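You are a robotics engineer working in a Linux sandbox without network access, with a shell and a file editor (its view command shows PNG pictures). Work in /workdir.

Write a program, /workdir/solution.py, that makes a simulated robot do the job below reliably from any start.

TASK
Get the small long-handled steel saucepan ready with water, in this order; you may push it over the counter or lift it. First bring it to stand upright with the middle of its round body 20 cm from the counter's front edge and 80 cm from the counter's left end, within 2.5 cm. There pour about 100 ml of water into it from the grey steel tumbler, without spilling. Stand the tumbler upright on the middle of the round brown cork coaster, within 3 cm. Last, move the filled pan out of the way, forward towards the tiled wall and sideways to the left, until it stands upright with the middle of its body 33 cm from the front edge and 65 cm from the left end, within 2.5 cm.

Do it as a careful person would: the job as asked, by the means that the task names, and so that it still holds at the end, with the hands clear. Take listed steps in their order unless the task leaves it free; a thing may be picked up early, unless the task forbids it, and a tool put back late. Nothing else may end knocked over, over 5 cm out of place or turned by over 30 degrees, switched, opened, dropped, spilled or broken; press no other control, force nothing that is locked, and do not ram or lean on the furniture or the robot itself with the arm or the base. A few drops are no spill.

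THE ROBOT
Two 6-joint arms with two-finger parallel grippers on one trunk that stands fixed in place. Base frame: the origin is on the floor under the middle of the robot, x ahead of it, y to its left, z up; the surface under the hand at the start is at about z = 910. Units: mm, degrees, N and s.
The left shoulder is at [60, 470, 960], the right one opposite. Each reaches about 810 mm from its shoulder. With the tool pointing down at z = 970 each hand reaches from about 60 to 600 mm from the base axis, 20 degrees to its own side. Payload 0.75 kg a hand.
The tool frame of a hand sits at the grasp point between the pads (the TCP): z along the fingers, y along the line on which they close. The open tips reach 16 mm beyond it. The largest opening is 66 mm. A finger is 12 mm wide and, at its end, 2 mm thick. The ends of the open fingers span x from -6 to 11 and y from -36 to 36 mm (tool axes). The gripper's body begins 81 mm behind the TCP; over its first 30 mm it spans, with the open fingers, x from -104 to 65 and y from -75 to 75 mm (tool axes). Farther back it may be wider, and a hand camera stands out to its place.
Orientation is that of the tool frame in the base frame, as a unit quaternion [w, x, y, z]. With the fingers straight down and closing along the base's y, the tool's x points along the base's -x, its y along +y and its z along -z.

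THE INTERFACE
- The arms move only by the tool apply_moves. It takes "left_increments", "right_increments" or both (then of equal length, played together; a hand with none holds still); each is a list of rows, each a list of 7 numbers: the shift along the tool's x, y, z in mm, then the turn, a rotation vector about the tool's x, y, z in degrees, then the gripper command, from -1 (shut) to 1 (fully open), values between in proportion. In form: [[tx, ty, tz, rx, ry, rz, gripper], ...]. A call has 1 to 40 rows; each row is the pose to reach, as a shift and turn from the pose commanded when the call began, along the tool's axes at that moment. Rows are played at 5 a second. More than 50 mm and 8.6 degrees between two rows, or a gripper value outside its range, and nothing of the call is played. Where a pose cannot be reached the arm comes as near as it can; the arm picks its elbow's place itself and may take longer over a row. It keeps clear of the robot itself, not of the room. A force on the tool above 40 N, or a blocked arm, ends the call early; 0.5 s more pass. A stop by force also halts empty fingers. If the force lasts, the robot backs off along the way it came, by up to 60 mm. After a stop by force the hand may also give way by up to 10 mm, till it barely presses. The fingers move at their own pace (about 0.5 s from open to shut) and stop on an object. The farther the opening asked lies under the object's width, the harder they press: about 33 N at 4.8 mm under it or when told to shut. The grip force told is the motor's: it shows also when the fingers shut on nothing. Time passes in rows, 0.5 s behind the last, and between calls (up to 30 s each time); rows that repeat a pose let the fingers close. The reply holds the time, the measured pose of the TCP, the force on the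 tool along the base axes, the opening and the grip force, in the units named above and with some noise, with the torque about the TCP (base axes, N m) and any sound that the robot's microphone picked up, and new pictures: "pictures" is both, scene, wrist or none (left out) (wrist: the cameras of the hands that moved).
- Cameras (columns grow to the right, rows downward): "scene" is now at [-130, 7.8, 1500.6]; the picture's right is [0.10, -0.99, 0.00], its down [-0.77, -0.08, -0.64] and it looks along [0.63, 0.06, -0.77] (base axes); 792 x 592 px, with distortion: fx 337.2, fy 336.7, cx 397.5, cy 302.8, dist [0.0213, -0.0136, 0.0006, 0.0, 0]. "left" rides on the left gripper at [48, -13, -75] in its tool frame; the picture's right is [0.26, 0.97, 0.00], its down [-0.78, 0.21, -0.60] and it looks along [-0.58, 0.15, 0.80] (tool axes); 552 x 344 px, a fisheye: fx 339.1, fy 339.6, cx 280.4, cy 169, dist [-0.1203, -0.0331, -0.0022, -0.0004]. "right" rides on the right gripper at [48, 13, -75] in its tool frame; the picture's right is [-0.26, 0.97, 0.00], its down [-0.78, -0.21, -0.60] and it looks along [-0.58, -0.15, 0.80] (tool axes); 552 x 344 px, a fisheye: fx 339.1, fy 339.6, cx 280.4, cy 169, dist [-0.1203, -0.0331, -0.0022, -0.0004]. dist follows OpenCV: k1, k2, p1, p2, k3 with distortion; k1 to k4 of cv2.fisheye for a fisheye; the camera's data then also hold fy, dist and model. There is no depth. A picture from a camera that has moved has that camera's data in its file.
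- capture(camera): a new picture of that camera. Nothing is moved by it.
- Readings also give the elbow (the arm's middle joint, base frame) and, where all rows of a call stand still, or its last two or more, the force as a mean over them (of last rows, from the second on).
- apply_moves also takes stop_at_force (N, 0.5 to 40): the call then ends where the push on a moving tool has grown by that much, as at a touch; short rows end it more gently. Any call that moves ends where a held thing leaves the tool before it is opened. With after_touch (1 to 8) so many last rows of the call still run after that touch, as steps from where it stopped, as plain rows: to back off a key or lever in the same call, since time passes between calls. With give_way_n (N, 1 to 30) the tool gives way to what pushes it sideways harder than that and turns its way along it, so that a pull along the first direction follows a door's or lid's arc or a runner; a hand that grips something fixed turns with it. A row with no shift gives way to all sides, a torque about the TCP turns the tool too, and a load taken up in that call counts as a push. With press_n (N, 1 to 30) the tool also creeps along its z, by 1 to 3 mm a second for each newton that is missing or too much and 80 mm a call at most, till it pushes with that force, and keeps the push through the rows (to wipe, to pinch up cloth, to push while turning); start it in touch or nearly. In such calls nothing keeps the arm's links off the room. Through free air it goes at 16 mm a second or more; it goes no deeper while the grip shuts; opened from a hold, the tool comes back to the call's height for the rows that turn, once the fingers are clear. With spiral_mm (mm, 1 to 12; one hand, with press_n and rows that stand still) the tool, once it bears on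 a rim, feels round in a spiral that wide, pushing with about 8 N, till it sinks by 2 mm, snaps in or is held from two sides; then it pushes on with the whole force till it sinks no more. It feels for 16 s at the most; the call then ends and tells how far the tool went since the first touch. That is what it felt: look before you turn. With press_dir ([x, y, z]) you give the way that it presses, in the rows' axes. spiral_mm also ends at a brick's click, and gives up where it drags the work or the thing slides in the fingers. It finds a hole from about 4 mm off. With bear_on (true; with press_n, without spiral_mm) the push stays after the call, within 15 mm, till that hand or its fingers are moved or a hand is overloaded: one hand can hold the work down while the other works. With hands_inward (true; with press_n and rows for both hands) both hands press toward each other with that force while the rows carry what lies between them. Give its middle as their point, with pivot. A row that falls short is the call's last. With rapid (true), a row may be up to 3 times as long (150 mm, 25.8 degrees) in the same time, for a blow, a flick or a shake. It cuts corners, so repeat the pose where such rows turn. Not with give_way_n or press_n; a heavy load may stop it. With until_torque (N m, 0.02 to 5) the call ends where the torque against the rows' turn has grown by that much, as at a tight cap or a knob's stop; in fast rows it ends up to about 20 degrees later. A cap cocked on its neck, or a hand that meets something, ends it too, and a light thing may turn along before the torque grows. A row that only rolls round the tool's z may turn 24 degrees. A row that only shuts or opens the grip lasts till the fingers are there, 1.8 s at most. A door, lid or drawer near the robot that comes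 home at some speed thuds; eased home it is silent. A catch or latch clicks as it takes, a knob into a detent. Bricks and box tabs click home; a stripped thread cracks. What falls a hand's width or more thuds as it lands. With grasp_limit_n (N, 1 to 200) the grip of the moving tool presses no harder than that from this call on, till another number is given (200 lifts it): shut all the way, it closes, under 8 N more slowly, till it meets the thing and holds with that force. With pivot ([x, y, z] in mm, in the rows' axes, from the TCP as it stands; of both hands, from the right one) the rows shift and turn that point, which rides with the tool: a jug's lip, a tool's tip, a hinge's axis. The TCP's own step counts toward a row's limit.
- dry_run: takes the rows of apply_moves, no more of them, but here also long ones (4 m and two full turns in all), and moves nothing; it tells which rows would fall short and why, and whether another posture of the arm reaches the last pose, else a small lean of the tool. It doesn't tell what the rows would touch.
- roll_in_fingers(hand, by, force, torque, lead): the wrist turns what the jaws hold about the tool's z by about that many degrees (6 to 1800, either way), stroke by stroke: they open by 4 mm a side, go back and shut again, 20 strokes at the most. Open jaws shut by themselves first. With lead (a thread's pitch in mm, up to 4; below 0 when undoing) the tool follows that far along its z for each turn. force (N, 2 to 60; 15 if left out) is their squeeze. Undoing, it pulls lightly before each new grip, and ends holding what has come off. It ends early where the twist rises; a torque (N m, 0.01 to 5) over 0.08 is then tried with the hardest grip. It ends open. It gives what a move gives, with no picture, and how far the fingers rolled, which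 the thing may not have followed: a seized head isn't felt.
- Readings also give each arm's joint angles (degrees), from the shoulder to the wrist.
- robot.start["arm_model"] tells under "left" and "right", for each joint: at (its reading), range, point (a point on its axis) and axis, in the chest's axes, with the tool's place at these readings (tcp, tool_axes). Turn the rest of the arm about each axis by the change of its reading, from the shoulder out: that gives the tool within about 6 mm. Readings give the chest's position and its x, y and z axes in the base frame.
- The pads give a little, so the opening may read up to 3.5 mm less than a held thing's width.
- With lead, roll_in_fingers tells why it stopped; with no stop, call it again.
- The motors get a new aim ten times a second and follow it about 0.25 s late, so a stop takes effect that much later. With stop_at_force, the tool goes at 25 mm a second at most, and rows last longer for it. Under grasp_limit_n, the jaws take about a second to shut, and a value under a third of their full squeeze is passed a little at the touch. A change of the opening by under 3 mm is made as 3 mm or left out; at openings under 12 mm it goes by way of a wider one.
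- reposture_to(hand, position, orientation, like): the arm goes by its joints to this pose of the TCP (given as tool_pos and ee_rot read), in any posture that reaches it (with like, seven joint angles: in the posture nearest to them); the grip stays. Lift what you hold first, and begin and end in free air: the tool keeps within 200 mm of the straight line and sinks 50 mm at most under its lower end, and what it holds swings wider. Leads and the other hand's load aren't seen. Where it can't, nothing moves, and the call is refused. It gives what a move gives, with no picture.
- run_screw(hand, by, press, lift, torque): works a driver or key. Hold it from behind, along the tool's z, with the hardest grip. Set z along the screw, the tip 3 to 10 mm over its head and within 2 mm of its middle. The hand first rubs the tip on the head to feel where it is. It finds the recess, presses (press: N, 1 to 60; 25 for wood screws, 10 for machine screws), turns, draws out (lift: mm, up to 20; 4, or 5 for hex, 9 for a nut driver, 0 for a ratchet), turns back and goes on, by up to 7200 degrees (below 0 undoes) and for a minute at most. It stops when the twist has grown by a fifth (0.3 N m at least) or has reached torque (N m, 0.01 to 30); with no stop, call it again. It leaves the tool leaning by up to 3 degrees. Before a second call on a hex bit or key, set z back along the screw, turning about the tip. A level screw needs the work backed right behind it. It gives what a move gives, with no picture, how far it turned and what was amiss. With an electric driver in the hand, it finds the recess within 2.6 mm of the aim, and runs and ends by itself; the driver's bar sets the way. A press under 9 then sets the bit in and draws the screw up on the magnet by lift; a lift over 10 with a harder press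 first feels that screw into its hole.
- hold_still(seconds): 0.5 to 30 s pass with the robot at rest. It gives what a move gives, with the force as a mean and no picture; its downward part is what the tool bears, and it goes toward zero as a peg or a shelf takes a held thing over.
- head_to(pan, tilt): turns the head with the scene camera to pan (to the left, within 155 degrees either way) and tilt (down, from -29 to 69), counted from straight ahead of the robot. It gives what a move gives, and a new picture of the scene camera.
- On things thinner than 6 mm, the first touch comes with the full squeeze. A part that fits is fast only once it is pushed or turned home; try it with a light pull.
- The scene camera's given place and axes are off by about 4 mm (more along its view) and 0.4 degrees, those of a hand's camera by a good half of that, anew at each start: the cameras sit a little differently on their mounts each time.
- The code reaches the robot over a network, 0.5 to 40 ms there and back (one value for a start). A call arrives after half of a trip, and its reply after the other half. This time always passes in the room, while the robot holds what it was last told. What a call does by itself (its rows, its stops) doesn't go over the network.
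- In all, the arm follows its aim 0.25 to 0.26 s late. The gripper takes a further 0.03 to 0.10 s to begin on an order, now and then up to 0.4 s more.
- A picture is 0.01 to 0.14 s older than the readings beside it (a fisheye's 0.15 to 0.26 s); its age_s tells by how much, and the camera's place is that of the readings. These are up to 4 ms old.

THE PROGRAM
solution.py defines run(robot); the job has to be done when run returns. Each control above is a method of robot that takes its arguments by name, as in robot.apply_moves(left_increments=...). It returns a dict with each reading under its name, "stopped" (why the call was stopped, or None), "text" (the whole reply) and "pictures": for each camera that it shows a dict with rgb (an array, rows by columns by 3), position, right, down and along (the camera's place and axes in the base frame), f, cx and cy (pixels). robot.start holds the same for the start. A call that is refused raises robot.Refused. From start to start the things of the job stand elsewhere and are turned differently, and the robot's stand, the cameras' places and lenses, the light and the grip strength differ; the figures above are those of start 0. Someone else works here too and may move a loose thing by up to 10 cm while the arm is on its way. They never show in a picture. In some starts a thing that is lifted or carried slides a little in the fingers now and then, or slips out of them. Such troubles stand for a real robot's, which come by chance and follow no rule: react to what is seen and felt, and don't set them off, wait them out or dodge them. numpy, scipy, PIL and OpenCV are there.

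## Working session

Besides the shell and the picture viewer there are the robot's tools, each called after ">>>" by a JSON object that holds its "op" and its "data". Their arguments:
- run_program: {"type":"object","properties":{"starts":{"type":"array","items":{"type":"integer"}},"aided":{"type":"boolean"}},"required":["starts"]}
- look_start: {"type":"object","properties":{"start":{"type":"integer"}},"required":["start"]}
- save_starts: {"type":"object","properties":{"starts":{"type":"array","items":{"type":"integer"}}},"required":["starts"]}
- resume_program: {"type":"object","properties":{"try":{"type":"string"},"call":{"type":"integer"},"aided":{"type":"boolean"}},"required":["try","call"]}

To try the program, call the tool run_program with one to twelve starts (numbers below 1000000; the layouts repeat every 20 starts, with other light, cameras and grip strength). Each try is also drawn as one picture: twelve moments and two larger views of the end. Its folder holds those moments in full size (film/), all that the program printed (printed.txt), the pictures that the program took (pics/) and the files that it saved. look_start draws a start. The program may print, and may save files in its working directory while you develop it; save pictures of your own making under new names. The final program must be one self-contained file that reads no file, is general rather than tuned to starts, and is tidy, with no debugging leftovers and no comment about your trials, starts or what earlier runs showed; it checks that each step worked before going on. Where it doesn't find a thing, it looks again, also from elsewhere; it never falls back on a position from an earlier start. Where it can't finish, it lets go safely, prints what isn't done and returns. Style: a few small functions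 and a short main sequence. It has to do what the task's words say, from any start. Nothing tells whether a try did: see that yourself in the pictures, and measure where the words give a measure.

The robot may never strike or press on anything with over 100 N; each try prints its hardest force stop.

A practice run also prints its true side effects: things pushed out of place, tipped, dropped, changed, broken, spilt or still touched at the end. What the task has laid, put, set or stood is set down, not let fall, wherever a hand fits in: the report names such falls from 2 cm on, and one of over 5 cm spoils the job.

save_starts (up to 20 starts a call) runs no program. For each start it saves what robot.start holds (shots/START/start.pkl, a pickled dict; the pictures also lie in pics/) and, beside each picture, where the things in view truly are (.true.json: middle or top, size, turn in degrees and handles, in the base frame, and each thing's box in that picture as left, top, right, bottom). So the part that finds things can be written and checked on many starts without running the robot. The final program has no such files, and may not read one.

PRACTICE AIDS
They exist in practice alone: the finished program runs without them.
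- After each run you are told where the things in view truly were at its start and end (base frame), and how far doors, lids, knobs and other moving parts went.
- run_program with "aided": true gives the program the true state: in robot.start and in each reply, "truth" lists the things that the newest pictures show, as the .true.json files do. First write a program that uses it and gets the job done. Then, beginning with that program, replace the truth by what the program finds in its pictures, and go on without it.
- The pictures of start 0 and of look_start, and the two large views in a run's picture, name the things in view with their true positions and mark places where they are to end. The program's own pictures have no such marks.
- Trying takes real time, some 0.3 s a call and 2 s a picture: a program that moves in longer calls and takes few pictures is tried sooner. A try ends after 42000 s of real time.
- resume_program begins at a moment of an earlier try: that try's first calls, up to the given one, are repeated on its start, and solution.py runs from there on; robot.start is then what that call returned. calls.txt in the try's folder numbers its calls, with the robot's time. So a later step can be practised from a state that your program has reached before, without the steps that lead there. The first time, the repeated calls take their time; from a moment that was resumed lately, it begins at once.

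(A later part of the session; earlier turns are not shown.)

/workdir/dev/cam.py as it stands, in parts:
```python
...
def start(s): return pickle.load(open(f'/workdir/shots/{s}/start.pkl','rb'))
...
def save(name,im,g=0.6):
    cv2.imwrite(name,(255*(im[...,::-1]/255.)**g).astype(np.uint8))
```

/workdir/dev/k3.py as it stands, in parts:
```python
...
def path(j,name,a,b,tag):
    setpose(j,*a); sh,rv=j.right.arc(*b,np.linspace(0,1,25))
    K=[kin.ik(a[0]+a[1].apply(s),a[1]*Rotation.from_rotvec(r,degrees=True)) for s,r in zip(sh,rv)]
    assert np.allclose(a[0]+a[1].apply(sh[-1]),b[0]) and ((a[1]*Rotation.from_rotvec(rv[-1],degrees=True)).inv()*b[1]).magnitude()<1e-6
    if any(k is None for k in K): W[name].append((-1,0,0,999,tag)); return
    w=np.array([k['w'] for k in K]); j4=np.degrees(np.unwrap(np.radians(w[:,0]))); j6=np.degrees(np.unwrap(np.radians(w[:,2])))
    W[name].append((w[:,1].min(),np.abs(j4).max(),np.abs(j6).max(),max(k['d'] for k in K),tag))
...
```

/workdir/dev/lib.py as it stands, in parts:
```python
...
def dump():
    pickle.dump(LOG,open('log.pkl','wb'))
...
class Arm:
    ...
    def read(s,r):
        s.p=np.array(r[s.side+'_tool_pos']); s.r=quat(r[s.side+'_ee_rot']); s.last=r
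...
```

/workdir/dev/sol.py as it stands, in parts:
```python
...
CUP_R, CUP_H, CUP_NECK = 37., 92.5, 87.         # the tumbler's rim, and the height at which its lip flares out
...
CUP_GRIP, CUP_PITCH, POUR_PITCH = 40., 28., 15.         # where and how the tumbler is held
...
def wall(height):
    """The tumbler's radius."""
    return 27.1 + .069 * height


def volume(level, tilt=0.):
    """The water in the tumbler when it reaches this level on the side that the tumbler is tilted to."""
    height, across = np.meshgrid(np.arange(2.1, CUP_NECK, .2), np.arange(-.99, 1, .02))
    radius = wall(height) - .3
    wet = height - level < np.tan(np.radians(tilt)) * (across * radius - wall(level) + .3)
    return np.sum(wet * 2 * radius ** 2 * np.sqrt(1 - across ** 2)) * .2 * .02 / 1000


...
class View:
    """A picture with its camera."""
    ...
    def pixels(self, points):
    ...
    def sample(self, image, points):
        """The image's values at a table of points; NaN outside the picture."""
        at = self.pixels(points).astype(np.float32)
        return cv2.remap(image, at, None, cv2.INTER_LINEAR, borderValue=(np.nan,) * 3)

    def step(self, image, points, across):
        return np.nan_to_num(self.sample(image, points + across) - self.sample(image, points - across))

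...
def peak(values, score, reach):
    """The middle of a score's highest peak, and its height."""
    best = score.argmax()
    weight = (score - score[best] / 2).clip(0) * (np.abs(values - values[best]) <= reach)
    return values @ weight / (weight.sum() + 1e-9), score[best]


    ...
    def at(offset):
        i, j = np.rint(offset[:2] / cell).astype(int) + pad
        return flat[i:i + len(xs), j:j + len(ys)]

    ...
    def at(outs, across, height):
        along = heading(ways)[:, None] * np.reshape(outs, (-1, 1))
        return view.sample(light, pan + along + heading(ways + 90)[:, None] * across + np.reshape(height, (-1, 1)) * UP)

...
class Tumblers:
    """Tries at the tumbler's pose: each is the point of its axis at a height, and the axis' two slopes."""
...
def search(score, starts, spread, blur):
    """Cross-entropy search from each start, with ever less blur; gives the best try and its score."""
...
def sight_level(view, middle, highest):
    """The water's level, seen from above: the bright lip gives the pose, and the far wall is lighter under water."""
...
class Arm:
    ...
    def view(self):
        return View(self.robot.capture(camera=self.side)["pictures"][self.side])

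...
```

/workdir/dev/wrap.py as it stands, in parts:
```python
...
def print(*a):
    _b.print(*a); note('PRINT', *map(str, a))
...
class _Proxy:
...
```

```bash
cd /workdir && cat runs/023_start1021/pics/077_left.json; echo; cat > dev/lv23.py <<'E'
import sys, glob, json, numpy as np, cv2
sys.path.insert(0,'/workdir/dev')
import sol
from PIL import Image
def load(p):
    j=json.load(open(p[:-4]+'.json')); j['rgb']=np.array(Image.open(p).convert('RGB')); return j
for d in sorted(glob.glob('/workdir/runs/%03d_start*'%int(sys.argv[1]))):
    s=d.split('start')[-1]
    if len(sys.argv)>2 and s not in sys.argv[2:]: continue
    ps=sorted(glob.glob(d+'/pics/*_left.png'))[1:]
    tiles=[];out=[];first=None
    for p in ps:
        v=sol.View(load(p))
        mid=np.array([235,165,910+185.])
        l,c=sol.sight_level(v,mid,67 if first is None else first-14)
        if first is None: first=l
        out.append('%.1fmm %.0fml c%.1f'%(l,sol.volume(l),c))
        u=v.pixels((mid+[0,0,35])[None])[0].astype(int)
        im=(255*(v.rgb/255)**.6).astype(np.uint8)
        im=np.pad(im,((150,150),(150,150),(0,0)))[u[1]+20:u[1]+280,u[0]+20:u[0]+280]
        tiles.append(cv2.resize(im,None,fx=2,fy=2,interpolation=cv2.INTER_CUBIC))
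    print(s,out)
    Image.fromarray(np.hstack(tiles)).save('/tmp/lv_%s.png'%s)
E
python dev/lv23.py 23
```

```text
{"position": [164.8, 256.1, 1324.9], "right": [0.709, 0.7051, -0.0106], "down": [0.5266, -0.5194, 0.673], "along": [0.4691, -0.4827, -0.7396], "f": 339.1, "cx": 280.4, "cy": 169.0, "fy": 339.6, "dist": [-0.1203, -0.0331, -0.0022, -0.0004], "model": "fisheye", "age_s": 0.182}
1000 ['60.3mm 153ml c1.3', '26.1mm 59ml c1.2']
1021 ['54.6mm 137ml c1.2', '27.9mm 63ml c1.1', '11.8mm 23ml c1.2']
1042 ['59.5mm 151ml c1.3', '28.3mm 64ml c1.3', '25.3mm 56ml c1.3']
1063 ['56.8mm 143ml c1.3', '25.5mm 57ml c1.3', '20.4mm 44ml c1.3']
1084 ['56.4mm 142ml c1.2', '27.3mm 62ml c1.2', '20.9mm 45ml c1.1']
1105 ['59.4mm 151ml c1.3', '25.7mm 57ml c1.3']
1126 ['57.8mm 146ml c1.2', '29.2mm 66ml c1.3', '23.3mm 51ml c1.3']
1147 ['61.0mm 156ml c1.2', '27.0mm 61ml c1.2']
1168 ['59.8mm 152ml c1.3', '35.4mm 83ml c1.3', '23.4mm 52ml c1.3']
1189 ['57.9mm 146ml c1.3', '27.5mm 62ml c1.3', '24.1mm 54ml c1.3']
1210 ['59.2mm 150ml c1.3', '26.9mm 60ml c1.3', '23.3mm 51ml c1.3']
1231 ['55.2mm 139ml c1.3', '27.7mm 63ml c1.3', '19.1mm 40ml c1.3']
```

View /tmp/lv_1021.png

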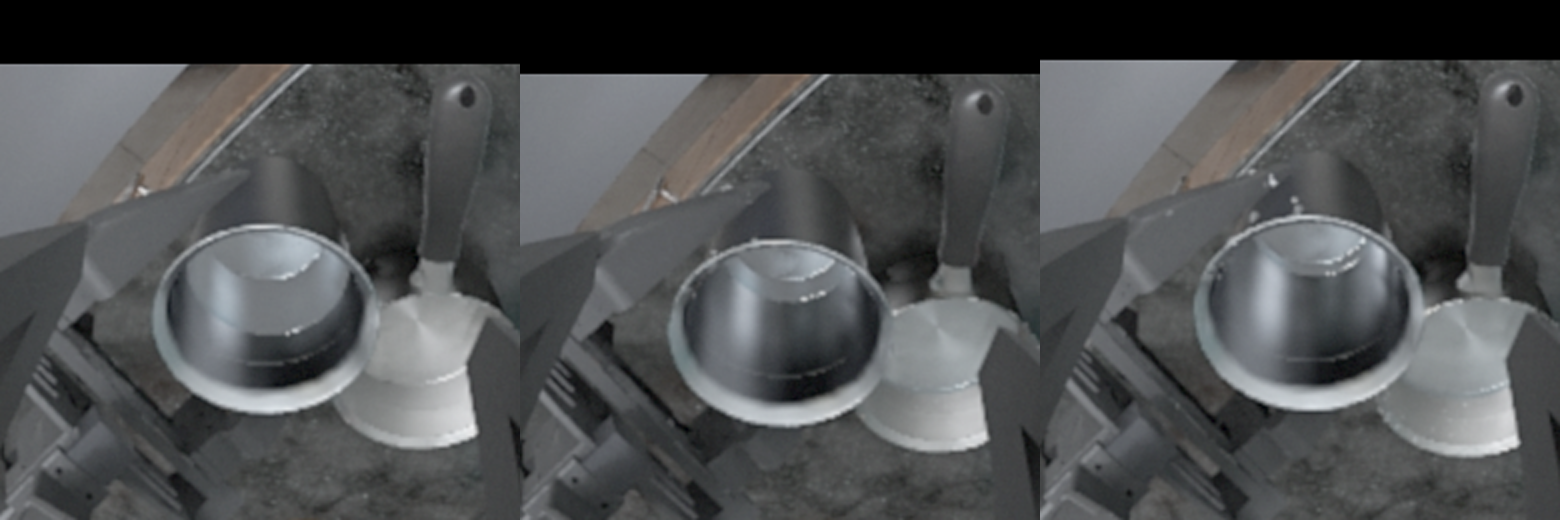

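```bash
cd /workdir && cat dev/sol.py dev/wrap.py > solution.py && cat >> solution.py <<'E'
_hs = _Proxy.__getattr__
def _ga(s, name):
    f = _hs(s, name)
    if name != 'hold_still': return f
    def g(**k):
        r = f(**k)
        if k['seconds'] == 1.5: _hs(s, 'capture')(camera='scene')
        return r
    return g
_Proxy.__getattr__ = _ga
E
python -c "
import sys; sys.path.insert(0,'dev'); import sol
print([(t, round(sol.volume(sol.CUP_NECK,t))) for t in range(60,90,2)])"
```

```text
[(60, 79), (62, 70), (64, 62), (66, 54), (68, 46), (70, 39), (72, 32), (74, 25), (76, 19), (78, 14), (80, 9), (82, 5), (84, 2), (86, 0), (88, 0)]
```

>>> {"op": "run_program", "data": {"starts": [1021], "aided": true}}

```text
start 1021: the program ran to its end; ended at 247 s after 138 calls; force stops 0; side effects: none; picture: runs/024_start1021/film.png
truly, at the start (base frame, mm): milk pan middle [371.0, 202.0, 959.0], turned 90.0 degrees; granite counter top [620.0, -50.0, 910.0], turned -90.0 degrees; steel tumbler middle [393.0, -10.0, 957.0], turned 166.0 degrees; coaster middle [579.0, -166.0, 913.0], turned -28.0 degrees; teaspoon middle [605.0, -355.0, 918.0], turned 6.0 degrees; tea strainer middle [635.0, -520.0, 934.0], turned -2.0 degrees
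truly, at the end (base frame, mm): milk pan middle [491.0, 289.0, 959.0], turned 158.0 degrees; granite counter top [620.0, -50.0, 910.0], turned -90.0 degrees; steel tumbler middle [584.0, -169.0, 963.0], turned 142.0 degrees; coaster middle [579.0, -166.0, 913.0], turned -28.0 degrees; kitchen scale tare button middle [528.0, 409.0, 929.0], slid to -0.0 (shut 0.0, open 2.0); kitchen scale middle [610.0, 470.0, 919.0], turned -86.0 degrees
truly, parts that move: kitchen scale tare button slides from 0 (shut) to 2 (open) mm: -0 at the start, -0 to -0 on the way, -0 at the end; kettle switch turns from 0 (shut) to 14 (open) degrees: 0 at the start, 0 to 0 on the way, 0 at the end; grinder dial turns from 0 (shut) to 144 (open) degrees: 0 at the start, 0 to 0 on the way, 0 at the end; induction plate heat dial turns from 210 (shut) to 0 (open) degrees: 210 at the start, 210 to 210 on the way, 210 at the end; narrow unit drawer slides from 0 (shut) to 475 (open) mm: 0 at the start, 0 to 0 on the way, 0 at the end; top drawer slides from 0 (shut) to 475 (open) mm: 0 at the start, 0 to 0 on the way, 0 at the end; kettle lid turns from 0 (shut) to 82 (open) degrees: -0 at the start, -0 to -0 on the way, -0 at the end; second drawer slides from 0 (shut) to 475 (open) mm: 0 at the start, 0 to 0 on the way, 0 at the end
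Done, with 109 ml in the pan.
```

```bash
cd /workdir && cp dev/sol.py solution.py && python dev/ev.py 24; awk '/>gauge/{f=1} />stand_tumbler/{f=0} f' runs/024_start1021/out.txt | cut -c1-190
```

```text
1021 corner [2. 9.] pan1 [3. 6.] pan2 [-1.  8.] cup [ 5. -3.] lean [4, 3, 3] ml [137, 63, 28] = 109 tilt [68, 74] F25 cor2.28 tum1.51 out1.96 pan1.79 han2.11 lev1.10 coa1.75
   ## >gauge
 49 apply t=89 r n=35 p=[238,167,1083] q=[75,27,67,-2,26,1] F=23 op=58.7
 50 apply t=90 r n=4 p=[234,169,1090] q=[75,27,66,0,26,0] F=19 op=58.7
 51 captu right P=[433,106,959] y134 t0 T=[247,161,1098] t4 M=[579,-166,913]
   ## sight_outline [-0.5 -1.5  3.6  0.3  0. ] 3.13
   ## seat [-0.  0.  0.] 0
 52 apply t=93 r n=4 p=[236,169,1088] q=[74,27,67,1,25,-1] F=16 op=58.7
 53 apply t=96 l n=15 p=[204,219,1249] q=[61,-5,58,-1,122,1] F=24 op=65.8
 54 hold_ t=98 r n=0 p=[236,168,1088] q=[74,26,67,1,25,-1] F=10 op=58.7
 55 captu left P=[433,106,959] y134 t0 T=[249,160,1096] t4 M=[579,-166,913]
   ## sight_level 54.6 1.18
   ## <gauge 136.83702364257903
   ## >tip [436.6 108.5 910. ] 68.05797845278977
 56 apply t=102 r n=15 p=[488,54,1110] q=[55,27,70,-68,17,56] F=3 op=58.7
 57 captu right P=[433,106,959] y134 t0 T=[506,36,1116] t18 M=[579,-166,913]
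   ## sight_outline [-1.2 -1.2  3.3  1.2 -0.1] 2.33
   ## seat [-1.  0. -0.] 1
 58 apply t=104 r n=4 p=[490,56,1074] q=[55,30,73,-81,16,68] F=3 op=58.7
 59 head_ P=[433,106,959] y134 t0 T=[509,38,1082] t20 M=[579,-166,913]
   ## spot_pan [436.7 108.6 910. ] 1.86
 60 apply t=112 r n=32 p=[487,59,1056] q=[56,30,75,-90,16,21] F=3 op=58.6
 61 hold_ t=114 r n=0 p=[487,59,1056] q=[56,31,75,-90,16,21] F=5 op=58.6
 62 captu scene P=[433,106,959] y134 t0 T=[501,45,1058] t68 M=[579,-166,913]
 63 apply t=117 r n=14 p=[488,61,1067] q=[56,30,71,-68,17,53] F=6 op=58.6
 64 apply t=119 r n=4 p=[488,59,1090] q=[56,29,70,-67,17,53] F=9 op=58.6
   ## <tip 67.89897076840441
   ## >gauge
 65 apply t=122 r n=15 p=[236,168,1094] q=[75,26,67,-3,25,2] F=9 op=58.6
 66 apply t=124 r n=4 p=[233,168,1094] q=[75,26,67,0,25,0] F=9 op=58.6
 67 captu right P=[433,106,959] y134 t0 T=[246,159,1102] t3 M=[579,-166,913]
   ## sight_outline [-0.4 -1.4  3.4  0.4  0.1] 2.99
   ## seat [-0.  0.  1.] 0
 68 apply t=126 r n=4 p=[236,166,1099] q=[74,26,67,0,25,0] F=25 op=58.6
 69 apply t=128 l n=4 p=[205,218,1260] q=[60,-3,53,-1,124,0] F=24 op=65.8
 70 hold_ t=129 r n=0 p=[236,165,1100] q=[74,25,67,0,25,0] F=15 op=58.6
 71 captu left P=[433,106,959] y134 t0 T=[249,157,1108] t3 M=[579,-166,913]
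   ## sight_level 27.7 1.1
   ## <gauge 62.80861754065537
   ## >tip [436.6 108.5 910. ] 74.29277762120623
 72 apply t=133 r n=15 p=[487,52,1118] q=[55,27,70,-66,16,54] F=6 op=58.6
 73 captu right P=[433,106,959] y134 t0 T=[505,36,1124] t18 M=[579,-166,913]
   ## sight_outline [-1.2 -1.1  4.   1.2 -0.1] 2.41
   ## seat [-1.  0.  0.] 1
 74 apply t=136 r n=4 p=[492,57,1078] q=[55,30,72,-79,16,66] F=3 op=58.6
 75 head_ P=[433,106,959] y134 t0 T=[510,40,1084] t20 M=[579,-166,913]
   ## spot_pan [436.8 108.6 910. ] 1.83
 76 apply t=144 r n=32 p=[487,58,1054] q=[56,30,76,-91,16,15] F=4 op=58.6
 77 hold_ t=146 r n=0 p=[486,58,1053] q=[56,30,76,-91,16,15] F=3 op=58.6
 78 captu scene P=[433,106,959] y134 t0 T=[500,44,1054] t75 M=[579,-166,913]
 79 apply t=149 r n=15 p=[488,61,1065] q=[56,30,72,-69,17,55] F=6 op=58.6
 80 apply t=151 r n=4 p=[490,57,1090] q=[55,29,70,-68,17,54] F=8 op=58.6
   ## <tip 74.40395481598647
   ## >gauge
 81 apply t=154 r n=15 p=[235,168,1093] q=[75,26,67,-3,25,1] F=10 op=58.6
 82 apply t=156 r n=4 p=[233,167,1096] q=[75,26,67,-1,25,1] F=9 op=58.6
 83 captu right P=[433,106,959] y134 t0 T=[246,159,1103] t3 M=[579,-166,913]
   ## sight_outline [-0.6 -1.3  3.6  0.6  0. ] 3.05
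   ## seat [-1.  0.  1.] 1
 84 apply t=158 r n=4 p=[235,166,1097] q=[74,26,67,1,25,0] F=17 op=58.6
 85 apply t=160 l n=4 p=[205,217,1259] q=[60,-3,53,0,125,0] F=15 op=65.8
 86 hold_ t=161 r n=0 p=[235,166,1098] q=[74,26,67,1,25,0] F=16 op=58.6
 87 captu left P=[433,106,959] y134 t0 T=[248,158,1106] t3 M=[579,-166,913]
   ## sight_level 13.7 1.17
   ## <gauge 27.730484636926576
 88 apply t=165 l n=15 p=[263,470,1168] q=[0,-25,93,0,112,-1] F=15 op=65.8
 89 apply t=173 r n=35 p=[446,-473,1084] q=[-11,-25,130,56,26,-61] F=11 op=58.6
 90 apply t=174 r n=4 p=[440,-471,1093] q=[-9,-27,130,48,24,-54] F=11 op=58.6
 91 captu right P=[433,106,959] y134 t0 T=[448,-475,1103] t2 M=[579,-166,913]
   ## sight_outline [-2.7 -1.5  4.   0.2 -0.2] 3.52
   ## seat [-3.  0. -1.] 0
```

```bash
cd /workdir && cat > dev/pours.py <<'E'
import sys,re,glob,numpy as np
sys.path.insert(0,'/workdir/dev'); import sol
rows=[]
for n in range(14,25):
    if n==22: continue
    for d in sorted(glob.glob(f'/workdir/runs/{n:03d}_start*')):
        try: T=open(d+'/out.txt').read().splitlines()
        except: continue
        seq=[]
        for x in T:
            if '<gauge' in x: seq.append(('g',float(x.split()[-1])))
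            if '<tip' in x: seq.append(('t',float(x.split()[-1])))
            if '>take_tumbler' in x: seq.append(('r',0))
        s=''.join(k for k,_ in seq); 
        offs=[]
        for i,(k,v) in enumerate(seq):
            if k=='t':
                g=[w for kk,w in seq[i+1:] if kk=='g']
                if g: offs.append((v,g[0],g[0]-sol.volume(sol.CUP_NECK,v)))
        if not offs: continue
        g0=[w for k,w in seq if k=='g'][0]
        print(n,d.split('start')[-1].rjust(4),s.ljust(10),'%.0f'%g0,' | '.join('%.1f° %.0f %+.0f'%o for o in offs),' => %.0f'%(g0-offs[-1][1]))
        if len(offs)>1 and 'tgt' in s: rows.append((offs[0][2],offs[1][2],offs[0][0],offs[1][0]))
r=np.array(rows); print(len(r),np.polyfit(r[:,0],r[:,1],1),np.std(r[:,1]-r[:,0]),np.mean(r[:,1]-r[:,0]))
E
python dev/pours.py
```

```text
14    1 rgtg       118 73.7° 12 -14  => 106
14   10 rgtgtg     138 67.7° 58 +10 | 73.4° 35 +7  => 103
14   12 rgtgtgtg   142 67.1° 57 +7 | 71.0° 48 +13 | 73.3° 36 +8  => 106
14   13 rgtgtg     132 69.5° 51 +11 | 75.3° 29 +8  => 102
14   14 rgtgtg     134 69.2° 41 -0 | 71.2° 35 +0  => 100
14    3 rgtgtg     145 65.9° 59 +4 | 69.7° 42 +2  => 103
14    6 rgtgtg     143 66.4° 61 +9 | 71.1° 36 +1  => 107
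14    7 rgtg       122 72.2° 28 -3  => 94
15  104 rgtgtgtg   151 64.4° 78 +17 | 70.7° 63 +27 | 74.2° 15 -10  => 136
15  126 rgtgtg     148 65.3° 61 +5 | 67.9° 51 +4  => 98
15  147 rgtg       143 66.2° 15 -38  => 128
15  169 rgtgtg     146 65.5° 57 +1 | 67.7° 39 -8  => 107
15   20 rgtg       147 65.5° 47 -8  => 99
15   25 rgtg       142 67.0° 18 -32  => 123
15   28 rgtgtg     149 64.8° 86 +27 | 74.8° 50 +27  => 99
15   35 rgtgtgtgt  142 67.0° 77 +27 | 67.0° 81 +31 | 78.5° 71 +58  => 71
15   38 rgtgtgtg   140 67.1° 53 +3 | 70.4° 48 +11 | 72.3° 36 +5  => 104
15   41 rgtg       125 71.9° 10 -22  => 114
15   62 rgtgtgtg   137 67.9° 56 +9 | 73.0° 59 +30 | 80.5° 38 +30  => 99
15   83 rgtgtg     154 63.5° 92 +28 | 73.3° 46 +19  => 108
16  147 rgtgtg     155 63.3° 84 +19 | 69.8° 44 +4  => 111
16  169 rgtgtg     124 72.4° 43 +12 | 78.7° 27 +15  => 97
16   41 rgtg       129 70.3° 16 -22  => 113
16   62 rgtgtg     141 67.2° 58 +9 | 71.7° 38 +5  => 103
16   83 rgtgtg     158 62.8° 88 +21 | 70.0° 54 +15  => 105
18  169 rgtgtg     135 68.7° 52 +9 | 73.4° 30 +3  => 105
18   25 rgtgtg     142 66.4° 59 +6 | 69.8° 41 +2  => 101
18   28 rgtgtrg    156 64.1° 94 +33 | 75.0° 48 +26  => 108
18   35 rgtgtgtg   141 66.9° 64 +13 | 73.1° 49 +21 | 75.2° 30 +8  => 111
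18   41 rrgtgr     140 67.0° 41 -8  => 98
18   62 rgtgtg     137 68.3° 51 +5 | 71.9° 37 +5  => 100
18   83 rgtgtg     149 65.3° 66 +9 | 69.9° 44 +5  => 104
19  147 rgtgtrgr   143 66.6° 63 +12 | 71.9° 38 +6  => 104
19  200 rrgrgtgtrg 132 69.9° 41 +2 | 71.9° 27 -5  => 105
19  201 rgtgtgrgrgtrg 142 66.9° 50 -0 | 68.5° 51 +6 | 72.0° 34 +2  => 108
19  202 rgtgtg     151 64.3° 67 +7 | 68.5° 52 +8  => 99
19  204 rgtgtg     155 63.5° 74 +10 | 67.7° 57 +10  => 98
19  205 rgtg       143 67.0° 46 -3  => 96
19  207 rgtgtg     153 64.0° 61 -1 | 65.3° 51 -6  => 102
19  211 rgtgtg     136 68.4° 64 +20 | 76.8° 35 +18  => 101
19  213 rgtgtg     132 69.5° 43 +2 | 71.8° 37 +4  => 96
19  217 rgtgtg     158 62.9° 100 +34 | 73.5° 53 +26  => 105
19  218 rgtgrgtgtg 149 64.6° 80 +20 | 71.8° 57 +24 | 72.9° 48 +20  => 101
20  147 rgtgtrrg   144 66.2° 65 +12 | 71.4° 28 -6  => 116
20  200 rrgtg      134 68.7° 39 -4  => 95
20  208 rgtgtg     149 64.9° 81 +23 | 73.1° 46 +18  => 103
20  213 rgtgrgtg   130 69.5° 45 +5 | 73.8° 30 +4  => 100
20  218 rrgtgtg    149 64.9° 82 +23 | 72.9° 46 +18  => 103
20  225 rgtgtg     134 68.8° 46 +4 | 72.1° 29 -3  => 105
20  226 rgtgtg     143 66.2° 67 +15 | 72.4° 42 +12  => 101
20  227 rgtgtg     156 63.5° 67 +3 | 65.7° 54 -1  => 102
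20  232 rgtg       149 65.0° 55 -3  => 94
20  233 rgtgtg     145 66.1° 65 +11 | 71.2° 41 +6  => 104
20  238 rgtgtg     140 67.4° 60 +11 | 72.2° 37 +5  => 104
20  239 rrgtrgtrg  144 66.0° 68 +14 | 72.3° 42 +12  => 101
21  147 rgtgtg     142 66.5° 63 +11 | 70.9° 46 +11  => 96
21  200 rgtgtgr    133 68.9° 43 +1 | 71.0° 34 -1  => 99
21  218 rgtgrgtg   148 65.0° 86 +28 | 73.9° 44 +19  => 104
21  227 rgtrgtg    157 63.2° 79 +14 | 67.8° 43 -3  => 113
21  243 rgtgtrgr   137 68.6° 48 +5 | 71.3° 38 +4  => 99
21  245 rgtgtg     153 64.1° 69 +7 | 66.8° 55 +4  => 98
21  249 rgtgtg     145 65.8° 60 +6 | 69.3° 43 +2  => 102
21  250 rgtgtg     131 70.3° 47 +9 | 74.3° 30 +6  => 101
21  251 rgtgtg     132 69.9° 58 +19 | 77.4° 29 +13  => 103
21  253 rgrgtrg    149 65.9° 55 +1  => 94
21  256 rgtgtg     146 65.9° 65 +11 | 70.5° 49 +12  => 97
21  257 rgtgtg     150 64.4° 83 +22 | 71.8° 52 +19  => 99
24 1021 rgtgtg     137 67.9° 63 +16 | 74.4° 28 +4  => 109
52 [ 0.87880893 -0.92983006] 6.220707785532167 -2.35267981359815
```

```bash
cd /workdir && cat > dev/lv24.py <<'E'
import sys, glob, json, numpy as np, cv2
sys.path.insert(0,'/workdir/dev')
import sol
from PIL import Image
def load(p):
    j=json.load(open(p[:-4]+'.json')); j['rgb']=np.array(Image.open(p).convert('RGB')); return j
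keep={}
_s=sol.search
def s(*a):
    r=_s(*a); keep['fit']=r; return r
sol.search=s
_p=sol.peak
def p_(v,sc,re):
    r=_p(v,sc,re); keep['prof']=(v,sc,r); return r
sol.peak=p_
rows=[]
for d in sys.argv[1:]:
    d='/workdir/runs/'+d
    tiles=[];first=None
    for p in sorted(glob.glob(d+'/pics/*_left.png'))[1:]:
        v=sol.View(load(p)); mid=np.array([235,165,910+185.])
        l,c=sol.sight_level(v,mid,67 if first is None else first-14)
        if first is None: first=l
        fit,best=keep['fit']; hs,sc,(raw,con)=keep['prof']
        cup=sol.Tumblers(fit[None],sol.CUP_H,v.eye)
        print(d[-13:],'level %.1f raw %.1f rim %.2f con %.2f'%(l,raw,best/.63,con/.18),'fit',fit[:3].round(1),(fit[3:]*57.3).round(1))
        u=v.pixels(fit[None,:3])[0].astype(int)-[75,90]; K=3.4
        im=(255*(v.rgb/255)**.6).astype(np.uint8)[u[1]:u[1]+150,u[0]:u[0]+150]
        im=cv2.resize(im,None,fx=K,fy=K,interpolation=cv2.INTER_CUBIC)
        def dots(P,col):
            for q in (v.pixels(P.reshape(-1,3))-u+.5)*K-.5: cv2.circle(im,tuple(int(x) for x in q.round()),1,col,-1)
        dots(cup.at(sol.CUP_H,sol.CUP_R,np.arange(0,360,12.)),(255,0,0))
        dots(cup.at(raw,sol.wall(raw)-.3,np.arange(120,241,10.)),(0,255,0))
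        dots(cup.at(2.1,sol.wall(2.1)-.3,np.arange(120,241,10.)),(255,255,0))
        pl=np.zeros((110,im.shape[1],3),np.uint8)
        cv2.polylines(pl,[np.c_[hs*7,90-sc*200].astype(np.int32)],False,(255,255,255))
        cv2.line(pl,(int(raw*7),0),(int(raw*7),110),(0,255,0))
        tiles.append(np.vstack([im,pl]))
    while len(tiles)<3: tiles.append(0*tiles[0])
    rows.append(np.hstack(tiles[:3]))
Image.fromarray(np.vstack(rows)).save('/tmp/lv.png')
E
python dev/lv24.py 023_start1021 023_start1231
```

```text
023_start1021 level 54.6 raw 53.3 rim 1.21 con 4.96 fit [ 245.9  156.1 1147.3] [0.7 4.1]
023_start1021 level 27.9 raw 28.3 rim 1.10 con 3.01 fit [ 244.9  157.6 1159.4] [2.1 0.8]
023_start1021 level 11.8 raw 10.3 rim 1.20 con 3.35 fit [ 247.1  156.  1141.1] [-1.1  3.2]
023_start1231 level 55.2 raw 57.1 rim 1.30 con 8.13 fit [ 229.7  177.8 1152.7] [ 2.2 -2.6]
023_start1231 level 27.7 raw 29.7 rim 1.32 con 3.92 fit [ 230.   175.1 1155.8] [ 1.6 -3.6]
023_start1231 level 19.1 raw 21.2 rim 1.33 con 3.47 fit [ 229.7  175.4 1155.8] [ 1.8 -4. ]
```

View /tmp/lv.png

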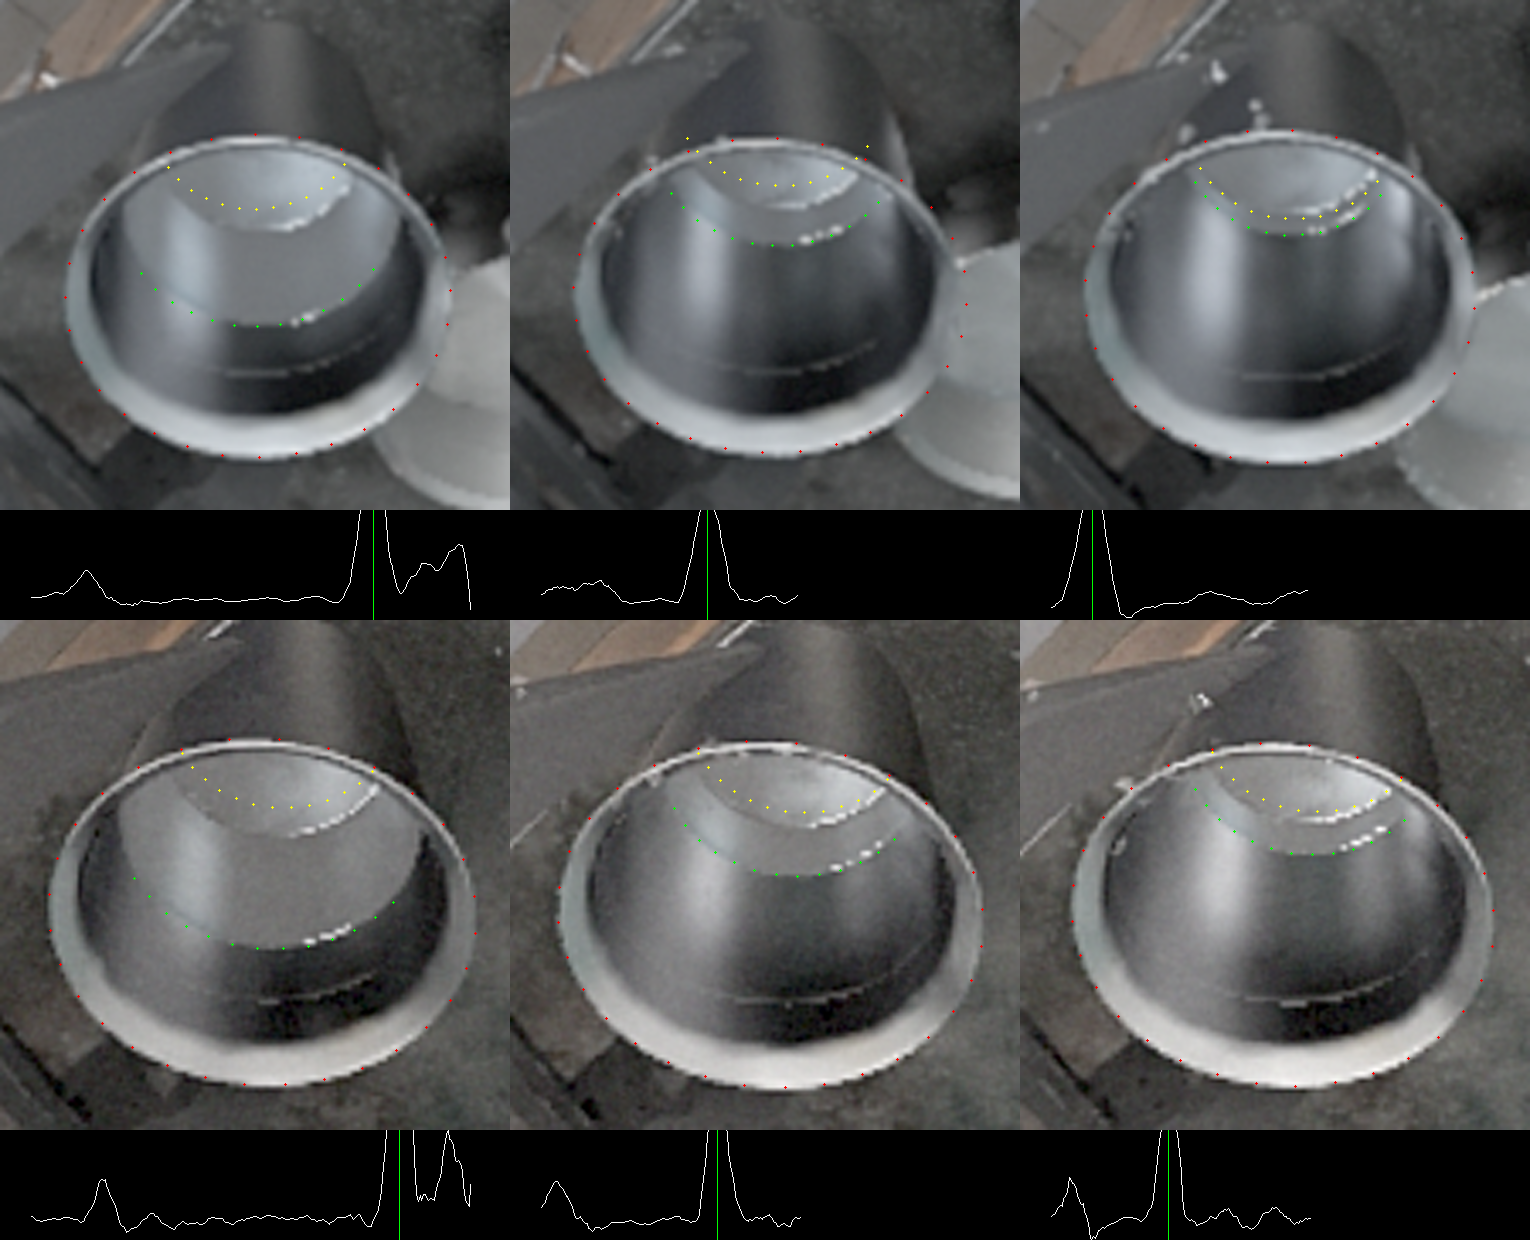

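```bash
cd /workdir && nproc && cat > dev/lv25.py <<'E'
"rim-score variants, judged by how well the seen bottom edge agrees with the level"
import sys, glob, json, pickle, numpy as np, cv2
sys.path.insert(0,'/workdir/dev')
import sol
from sol import *
from PIL import Image
from multiprocessing import Pool
cv2.setNumThreads(1)
def load(p):
    j=json.load(open(p[:-4]+'.json')); j['rgb']=np.array(Image.open(p).convert('RGB')); return j
def level(view, middle, highest, var):
    def score(tries, blur):
        cups, ring = Tumblers(tries, CUP_H, view.eye), np.arange(0., 360, 7.5)
        far = np.linspace(100, 260, 24) if 'wide' not in var else np.linspace(70, 290, 40)
        rim, neck = cups.at(CUP_H, CUP_R, ring), cups.at(CUP_NECK + .5, 32.8, far)
        lighter = cups.at(CUP_H, CUP_R - .7, ring) - rim, cups.at(CUP_NECK + 1, 33.3, far) - neck
        steps = view.step(view.rgb, np.hstack([rim, neck]), blur * np.hstack(lighter)).mean(2)
        s = steps / (np.abs(steps) + (12 if 'k25' not in var else 25))
        if 'clip' in var: s = s.clip(0)
        if 'abs' in var: s = np.maximum(s, -.5 * s)
        if 'sq' in var: s = s.clip(0) ** 2
        return np.mean(s, 1)
    starts = [np.r_[middle + [x, y, CUP_H - CUP_GRIP], 0, 0] for x in (-9, 9) for y in (-9, 9)]
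    fit, best = search(score, starts, (9, 9, 10, .08, .08), 7)
    cup, heights = Tumblers(fit[None], CUP_H, view.eye), np.arange(3., highest + 2, .25)[:, None]
    lines = cup.at(heights, wall(heights) - .3, np.arange(160., 206, 1.5))
    dark = np.percentile(np.nan_to_num(view.sample(view.rgb, lines)).mean(2), 15, axis=1) + 1
    lev, contrast = peak(heights[6:-6, 0], np.log(dark[:-12] / dark[12:]), 3)
    h = np.arange(-10., lev - 2, .25)[:, None]
    lines = cup.at(h, wall(h) - .3, np.arange(150., 211, 1.5))
    m = np.nan_to_num(view.sample(view.rgb, lines)).mean((1, 2)) + 1
    d = np.log(m[:-12] / m[12:]); d[np.abs(h[6:-6, 0] - .23 * lev) > 8] = 0
    bot, c2 = peak(h[6:-6, 0], d, 3)
    return [lev - wall(lev) * cup.near[0, 0, 2], lev, bot, best, contrast, c2, *fit]
def one(a):
    d, var = a; out = []; first = None
    for p in sorted(glob.glob(d + '/pics/*_left.png'))[1:]:
        j = load(p)
        if j['position'][2] < 1270: continue
        r = level(View(j), np.array([235, 165, 1095.]), 67 if first is None or not out or 1 else first - 14, var) if first is None else level(View(j), np.array([235, 165, 1095.]), first - 14, var)
        if first is None: first = r[0]
        out.append((p, r))
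    return out
if __name__ == '__main__':
    ds = [d for n in (20, 21, 22, 23, 24) for d in sorted(glob.glob('/workdir/runs/%03d_start*' % n))]
    for var in sys.argv[1:]:
        with Pool() as P: R = sum(P.map(one, [(d, var) for d in ds]), [])
        pickle.dump(R, open('/tmp/lv_%s.pkl' % var, 'wb'))
        A = np.array([r for _, r in R]); ok = A[:, 4] > .18
        k = np.polyfit(A[ok, 1], A[ok, 2], 1); e = A[:, 2] - np.polyval(k, A[:, 1])
        print(var, len(A), ok.sum(), 'fit', k.round(3), 'sd %.2f' % e[ok].std(), 'p95 %.2f' % np.percentile(abs(e[ok]), 95), 'best min %.2f med %.2f' % (A[ok, 3].min(), np.median(A[:, 3])))
        print('   ', [(R[i][0].split('/')[3][1:] + '/' + R[i][0].split('/')[-1][:3], round(e[i], 1)) for i in np.argsort(-abs(e * ok))[:7]])
E
time OMP_NUM_THREADS=1 python dev/lv25.py base clip abs sq wide wide_clip k25_clip
```

```text
2
base 123 123 fit [0.273 0.212] sd 2.14 p95 4.51 best min 0.62 med 0.80
    [('22_start257/037', np.float64(-6.4)), ('20_start147/185', np.float64(-6.2)), ('21_start227/124', np.float64(5.6)), ('21_start147/099', np.float64(5.1)), ('23_start1021/095', np.float64(4.9)), ('22_start257/096', np.float64(4.8)), ('24_start1021/082', np.float64(4.5))]
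clip 123 123 fit [ 0.293 -0.481] sd 1.74 p95 3.46 best min 0.66 med 0.80
    [('20_start147/185', np.float64(-5.8)), ('21_start227/124', np.float64(5.4)), ('21_start147/099', np.float64(5.4)), ('23_start1147/079', np.float64(-4.0)), ('20_start147/085', np.float64(3.6)), ('21_start253/190', np.float64(-3.5)), ('20_start213/060', np.float64(-3.5))]
abs 123 122 fit [ 0.287 -0.198] sd 1.77 p95 3.29 best min 0.70 med 0.80
    [('20_start227/080', np.float64(-7.4)), ('20_start227/098', np.float64(6.8)), ('20_start213/149', np.float64(6.8)), ('22_start257/092', np.float64(-3.4)), ('20_start213/060', np.float64(-3.4)), ('22_start257/057', np.float64(-3.3)), ('20_start227/061', np.float64(3.3))]
sq 123 123 fit [ 0.285 -0.007] sd 1.41 p95 2.88 best min 0.52 med 0.65
    [('20_start227/080', np.float64(-7.9)), ('20_start227/098', np.float64(3.5)), ('21_start253/190', np.float64(-3.3)), ('21_start253/128', np.float64(3.2)), ('20_start227/061', np.float64(3.1)), ('22_start257/057', np.float64(-3.1)), ('20_start213/080', np.float64(-2.9))]
wide 123 123 fit [0.278 0.712] sd 1.66 p95 3.30 best min 0.66 med 0.79
    [('20_start147/185', np.float64(-4.7)), ('20_start227/098', np.float64(4.6)), ('23_start1021/095', np.float64(4.4)), ('21_start253/190', np.float64(-4.3)), ('20_start227/061', np.float64(4.2)), ('21_start227/062', np.float64(-4.2)), ('21_start147/082', np.float64(3.3))]
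wide_clip 123 123 fit [0.282 0.596] sd 1.23 p95 2.38 best min 0.69 med 0.79
    [('20_start227/098', np.float64(4.6)), ('20_start227/061', np.float64(3.4)), ('20_start239/164', np.float64(-3.0)), ('20_start213/080', np.float64(-2.9)), ('21_start253/190', np.float64(-2.8)), ('21_start147/082', np.float64(2.7)), ('21_start227/062', np.float64(2.4))]
k25_clip 123 123 fit [ 0.286 -0.046] sd 1.48 p95 2.91 best min 0.54 med 0.67
    [('20_start227/080', np.float64(-7.8)), ('21_start147/099', np.float64(4.3)), ('20_start227/098', np.float64(3.8)), ('21_start253/190', np.float64(-3.5)), ('20_start239/164', np.float64(-3.3)), ('20_start147/085', np.float64(3.0)), ('20_start213/080', np.float64(-2.9))]
real	3m37.597s
user	5m45.140s
sys	0m47.696s
```

```bash
cd /workdir && time OMP_NUM_THREADS=1 python dev/lv25.py wide_sq wide_k25_sq wide_k25_clip wide_abs; cat > dev/lv26.py <<'E'
import sys,pickle,re,glob,numpy as np
sys.path.insert(0,'/workdir/dev'); import sol
from collections import defaultdict
for var in sys.argv[1:]:
    R=pickle.load(open('/tmp/lv_%s.pkl'%var,'rb')); D=defaultdict(list)
    A=np.array([r for _,r in R]); k=np.polyfit(A[:,1],A[:,2],1)
    for p,r in R: D[p.split('/pics')[0]].append(r)
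    for g in (0,.5,1):
        f=lambda r: r[0]-g*(r[2]-np.polyval(k,r[1]))/(1-k[0])
        dd=[];cal=[];same=[]
        for d,rs in D.items():
            V=[sol.volume(f(r)) for r in rs]
            if '022_' in d: cal.append((d[-3:],round(V[0]-V[-1])))
            try: T=open(d+'/out.txt').read().splitlines()
            except: continue
            seq=[]
            for x in T:
                if 'sight_level' in x: seq.append(('g',0))
                if '<tip' in x: seq.append(('t',float(x.split()[-1])))
                if '>take_tumbler' in x: seq.append(('r',0))
            if sum(a=='g' for a,_ in seq)!=len(V): continue
            it=iter(V); seq=[(a,next(it) if a=='g' else b) for a,b in seq]; s=''.join(a for a,_ in seq)
            for m in re.finditer('tgtg',s):
                i=m.start(); o=[seq[j+1][1]-sol.volume(sol.CUP_NECK,seq[j][1]) for j in (i,i+2)]; dd.append(o[1]-o[0])
            for m in re.finditer('gr+g',s): same.append(seq[m.end()-1][1]-seq[m.start()][1])
        print(var.ljust(14),g,'n',len(dd),'2nd-1st mean %.1f sd %.1f'%(np.mean(dd),np.std(dd)),'range %.0f..%.0f'%(min(dd),max(dd)),'cal',cal,'same',np.round(same))
E
python dev/lv26.py base clip sq wide wide_clip wide_sq wide_k25_sq wide_k25_clip wide_abs; grep -h -i -o "spil[^;]*" runs/022*/printed.txt | head; ls -d runs/022*
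```

```text
wide_sq 123 122 fit [0.281 0.711] sd 1.13 p95 2.18 best min 0.48 med 0.63
    [('20_start227/098', np.float64(-5.3)), ('20_start227/061', np.float64(3.3)), ('20_start227/080', np.float64(2.9)), ('21_start253/190', np.float64(-2.8)), ('20_start213/080', np.float64(-2.5)), ('21_start227/062', np.float64(2.4)), ('23_start1189/107', np.float64(-2.2))]
wide_k25_sq 123 122 fit [0.275 0.991] sd 1.02 p95 1.86 best min 0.33 med 0.45
    [('20_start227/098', np.float64(-4.8)), ('21_start227/062', np.float64(3.2)), ('20_start227/061', np.float64(3.2)), ('20_start226/064', np.float64(-2.3)), ('23_start1189/107', np.float64(-2.2)), ('21_start253/190', np.float64(-2.1)), ('23_start1063/080', np.float64(1.9))]
wide_k25_clip 123 123 fit [0.281 0.605] sd 1.20 p95 2.36 best min 0.50 med 0.65
    [('20_start227/080', np.float64(-5.3)), ('20_start227/098', np.float64(4.1)), ('20_start227/061', np.float64(3.5)), ('21_start253/190', np.float64(-2.9)), ('20_start213/080', np.float64(-2.6)), ('21_start253/128', np.float64(2.4)), ('20_start147/085', np.float64(2.4))]
wide_abs 123 123 fit [0.28  0.615] sd 1.27 p95 2.20 best min 0.65 med 0.79
    [('20_start227/080', np.float64(6.0)), ('20_start227/061', np.float64(3.9)), ('20_start213/080', np.float64(-2.5)), ('21_start253/190', np.float64(-2.4)), ('21_start253/128', np.float64(2.3)), ('21_start147/082', np.float64(2.3)), ('22_start257/057', np.float64(-2.2))]
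base           0 n 16 2nd-1st mean -1.1 sd 12.2 range -12..45 cal [('205', 102), ('257', 90), ('267', 98), ('278', 102)] same [   0.   -1. -116.]
base           0.5 n 16 2nd-1st mean 0.5 sd 12.5 range -6..49 cal [('205', 98), ('257', 111), ('267', 106), ('278', 100)] same [  -2.   -4. -121.]
base           1 n 16 2nd-1st mean 2.0 sd 13.6 range -7..52 cal [('205', 95), ('257', 133), ('267', 115), ('278', 97)] same [  -3.   -7. -128.]
clip           0 n 16 2nd-1st mean -0.6 sd 7.2 range -6..25 cal [('205', 102), ('257', 106), ('267', 99), ('278', 102)] same [  -1.   -1. -113.]
clip           0.5 n 16 2nd-1st mean -1.7 sd 5.2 range -6..17 cal [('205', 99), ('257', 107), ('267', 107), ('278', 101)] same [  -2.   -4. -124.]
clip           1 n 16 2nd-1st mean -2.8 sd 4.3 range -9..9 cal [('205', 97), ('257', 107), ('267', 113), ('278', 100)] same [  -3.   -6. -134.]
sq             0 n 16 2nd-1st mean -2.5 sd 3.4 range -10..6 cal [('205', 102), ('257', 106), ('267', 108), ('278', 102)] same [   1.   -2. -113.]
sq             0.5 n 16 2nd-1st mean -4.3 sd 7.0 range -30..2 cal [('205', 100), ('257', 106), ('267', 106), ('278', 100)] same [  -2.   -4. -122.]
sq             1 n 16 2nd-1st mean -6.0 sd 11.8 range -50..4 cal [('205', 97), ('257', 107), ('267', 105), ('278', 98)] same [  -4.   -6. -131.]
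wide           0 n 16 2nd-1st mean -3.7 sd 3.0 range -8..6 cal [('205', 98), ('257', 102), ('267', 97), ('278', 101)] same [   0.   -1. -115.]
wide           0.5 n 16 2nd-1st mean -2.5 sd 2.3 range -6..2 cal [('205', 97), ('257', 105), ('267', 105), ('278', 99)] same [  -2.   -3. -122.]
wide           1 n 16 2nd-1st mean -1.4 sd 3.8 range -7..6 cal [('205', 97), ('257', 108), ('267', 113), ('278', 99)] same [  -3.   -6. -129.]
wide_clip      0 n 16 2nd-1st mean -2.7 sd 2.8 range -6..6 cal [('205', 98), ('257', 106), ('267', 106), ('278', 101)] same [  -1.   -1. -114.]
wide_clip      0.5 n 16 2nd-1st mean -2.5 sd 2.2 range -6..2 cal [('205', 98), ('257', 106), ('267', 107), ('278', 99)] same [  -2.   -4. -121.]
wide_clip      1 n 16 2nd-1st mean -2.2 sd 3.2 range -8..6 cal [('205', 96), ('257', 105), ('267', 108), ('278', 99)] same [  -3.   -6. -127.]
wide_sq        0 n 16 2nd-1st mean -1.8 sd 4.0 range -6..10 cal [('205', 98), ('257', 106), ('267', 103), ('278', 99)] same [  -1.   -2. -114.]
wide_sq        0.5 n 16 2nd-1st mean -0.6 sd 6.8 range -6..25 cal [('205', 98), ('257', 106), ('267', 104), ('278', 101)] same [  -2.   -2. -120.]
wide_sq        1 n 16 2nd-1st mean 0.5 sd 10.3 range -6..39 cal [('205', 98), ('257', 105), ('267', 105), ('278', 103)] same [  -2.   -3. -127.]
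wide_k25_sq    0 n 16 2nd-1st mean -2.5 sd 2.5 range -6..4 cal [('205', 95), ('257', 105), ('267', 102), ('278', 97)] same [  -2.   -3. -113.]
wide_k25_sq    0.5 n 16 2nd-1st mean -2.0 sd 2.4 range -6..4 cal [('205', 97), ('257', 105), ('267', 104), ('278', 100)] same [  -2.   -2. -119.]
wide_k25_sq    1 n 16 2nd-1st mean -1.3 sd 3.7 range -5..10 cal [('205', 99), ('257', 106), ('267', 106), ('278', 103)] same [  -1.   -1. -126.]
wide_k25_clip  0 n 16 2nd-1st mean -0.8 sd 6.6 range -6..23 cal [('205', 98), ('257', 106), ('267', 104), ('278', 100)] same [  -1.   -1. -114.]
wide_k25_clip  0.5 n 16 2nd-1st mean -1.9 sd 3.0 range -6..6 cal [('205', 98), ('257', 106), ('267', 107), ('278', 99)] same [  -2.   -3. -121.]
wide_k25_clip  1 n 16 2nd-1st mean -3.1 sd 3.6 range -11..5 cal [('205', 97), ('257', 106), ('267', 110), ('278', 99)] same [  -3.   -5. -128.]
wide_abs       0 n 16 2nd-1st mean -0.8 sd 7.9 range -6..29 cal [('205', 98), ('257', 107), ('267', 105), ('278', 100)] same [  -1.   -1. -115.]
wide_abs       0.5 n 16 2nd-1st mean 0.3 sd 10.6 range -6..41 cal [('205', 97), ('257', 107), ('267', 106), ('278', 99)] same [  -2.   -3. -121.]
wide_abs       1 n 16 2nd-1st mean 1.4 sd 13.8 range -8..53 cal [('205', 96), ('257', 107), ('267', 106), ('278', 100)] same [  -3.   -6. -126.]
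runs/022_start205
runs/022_start257
runs/022_start267
runs/022_start278
real	2m26.965s
user	3m49.732s
sys	0m34.252s
```

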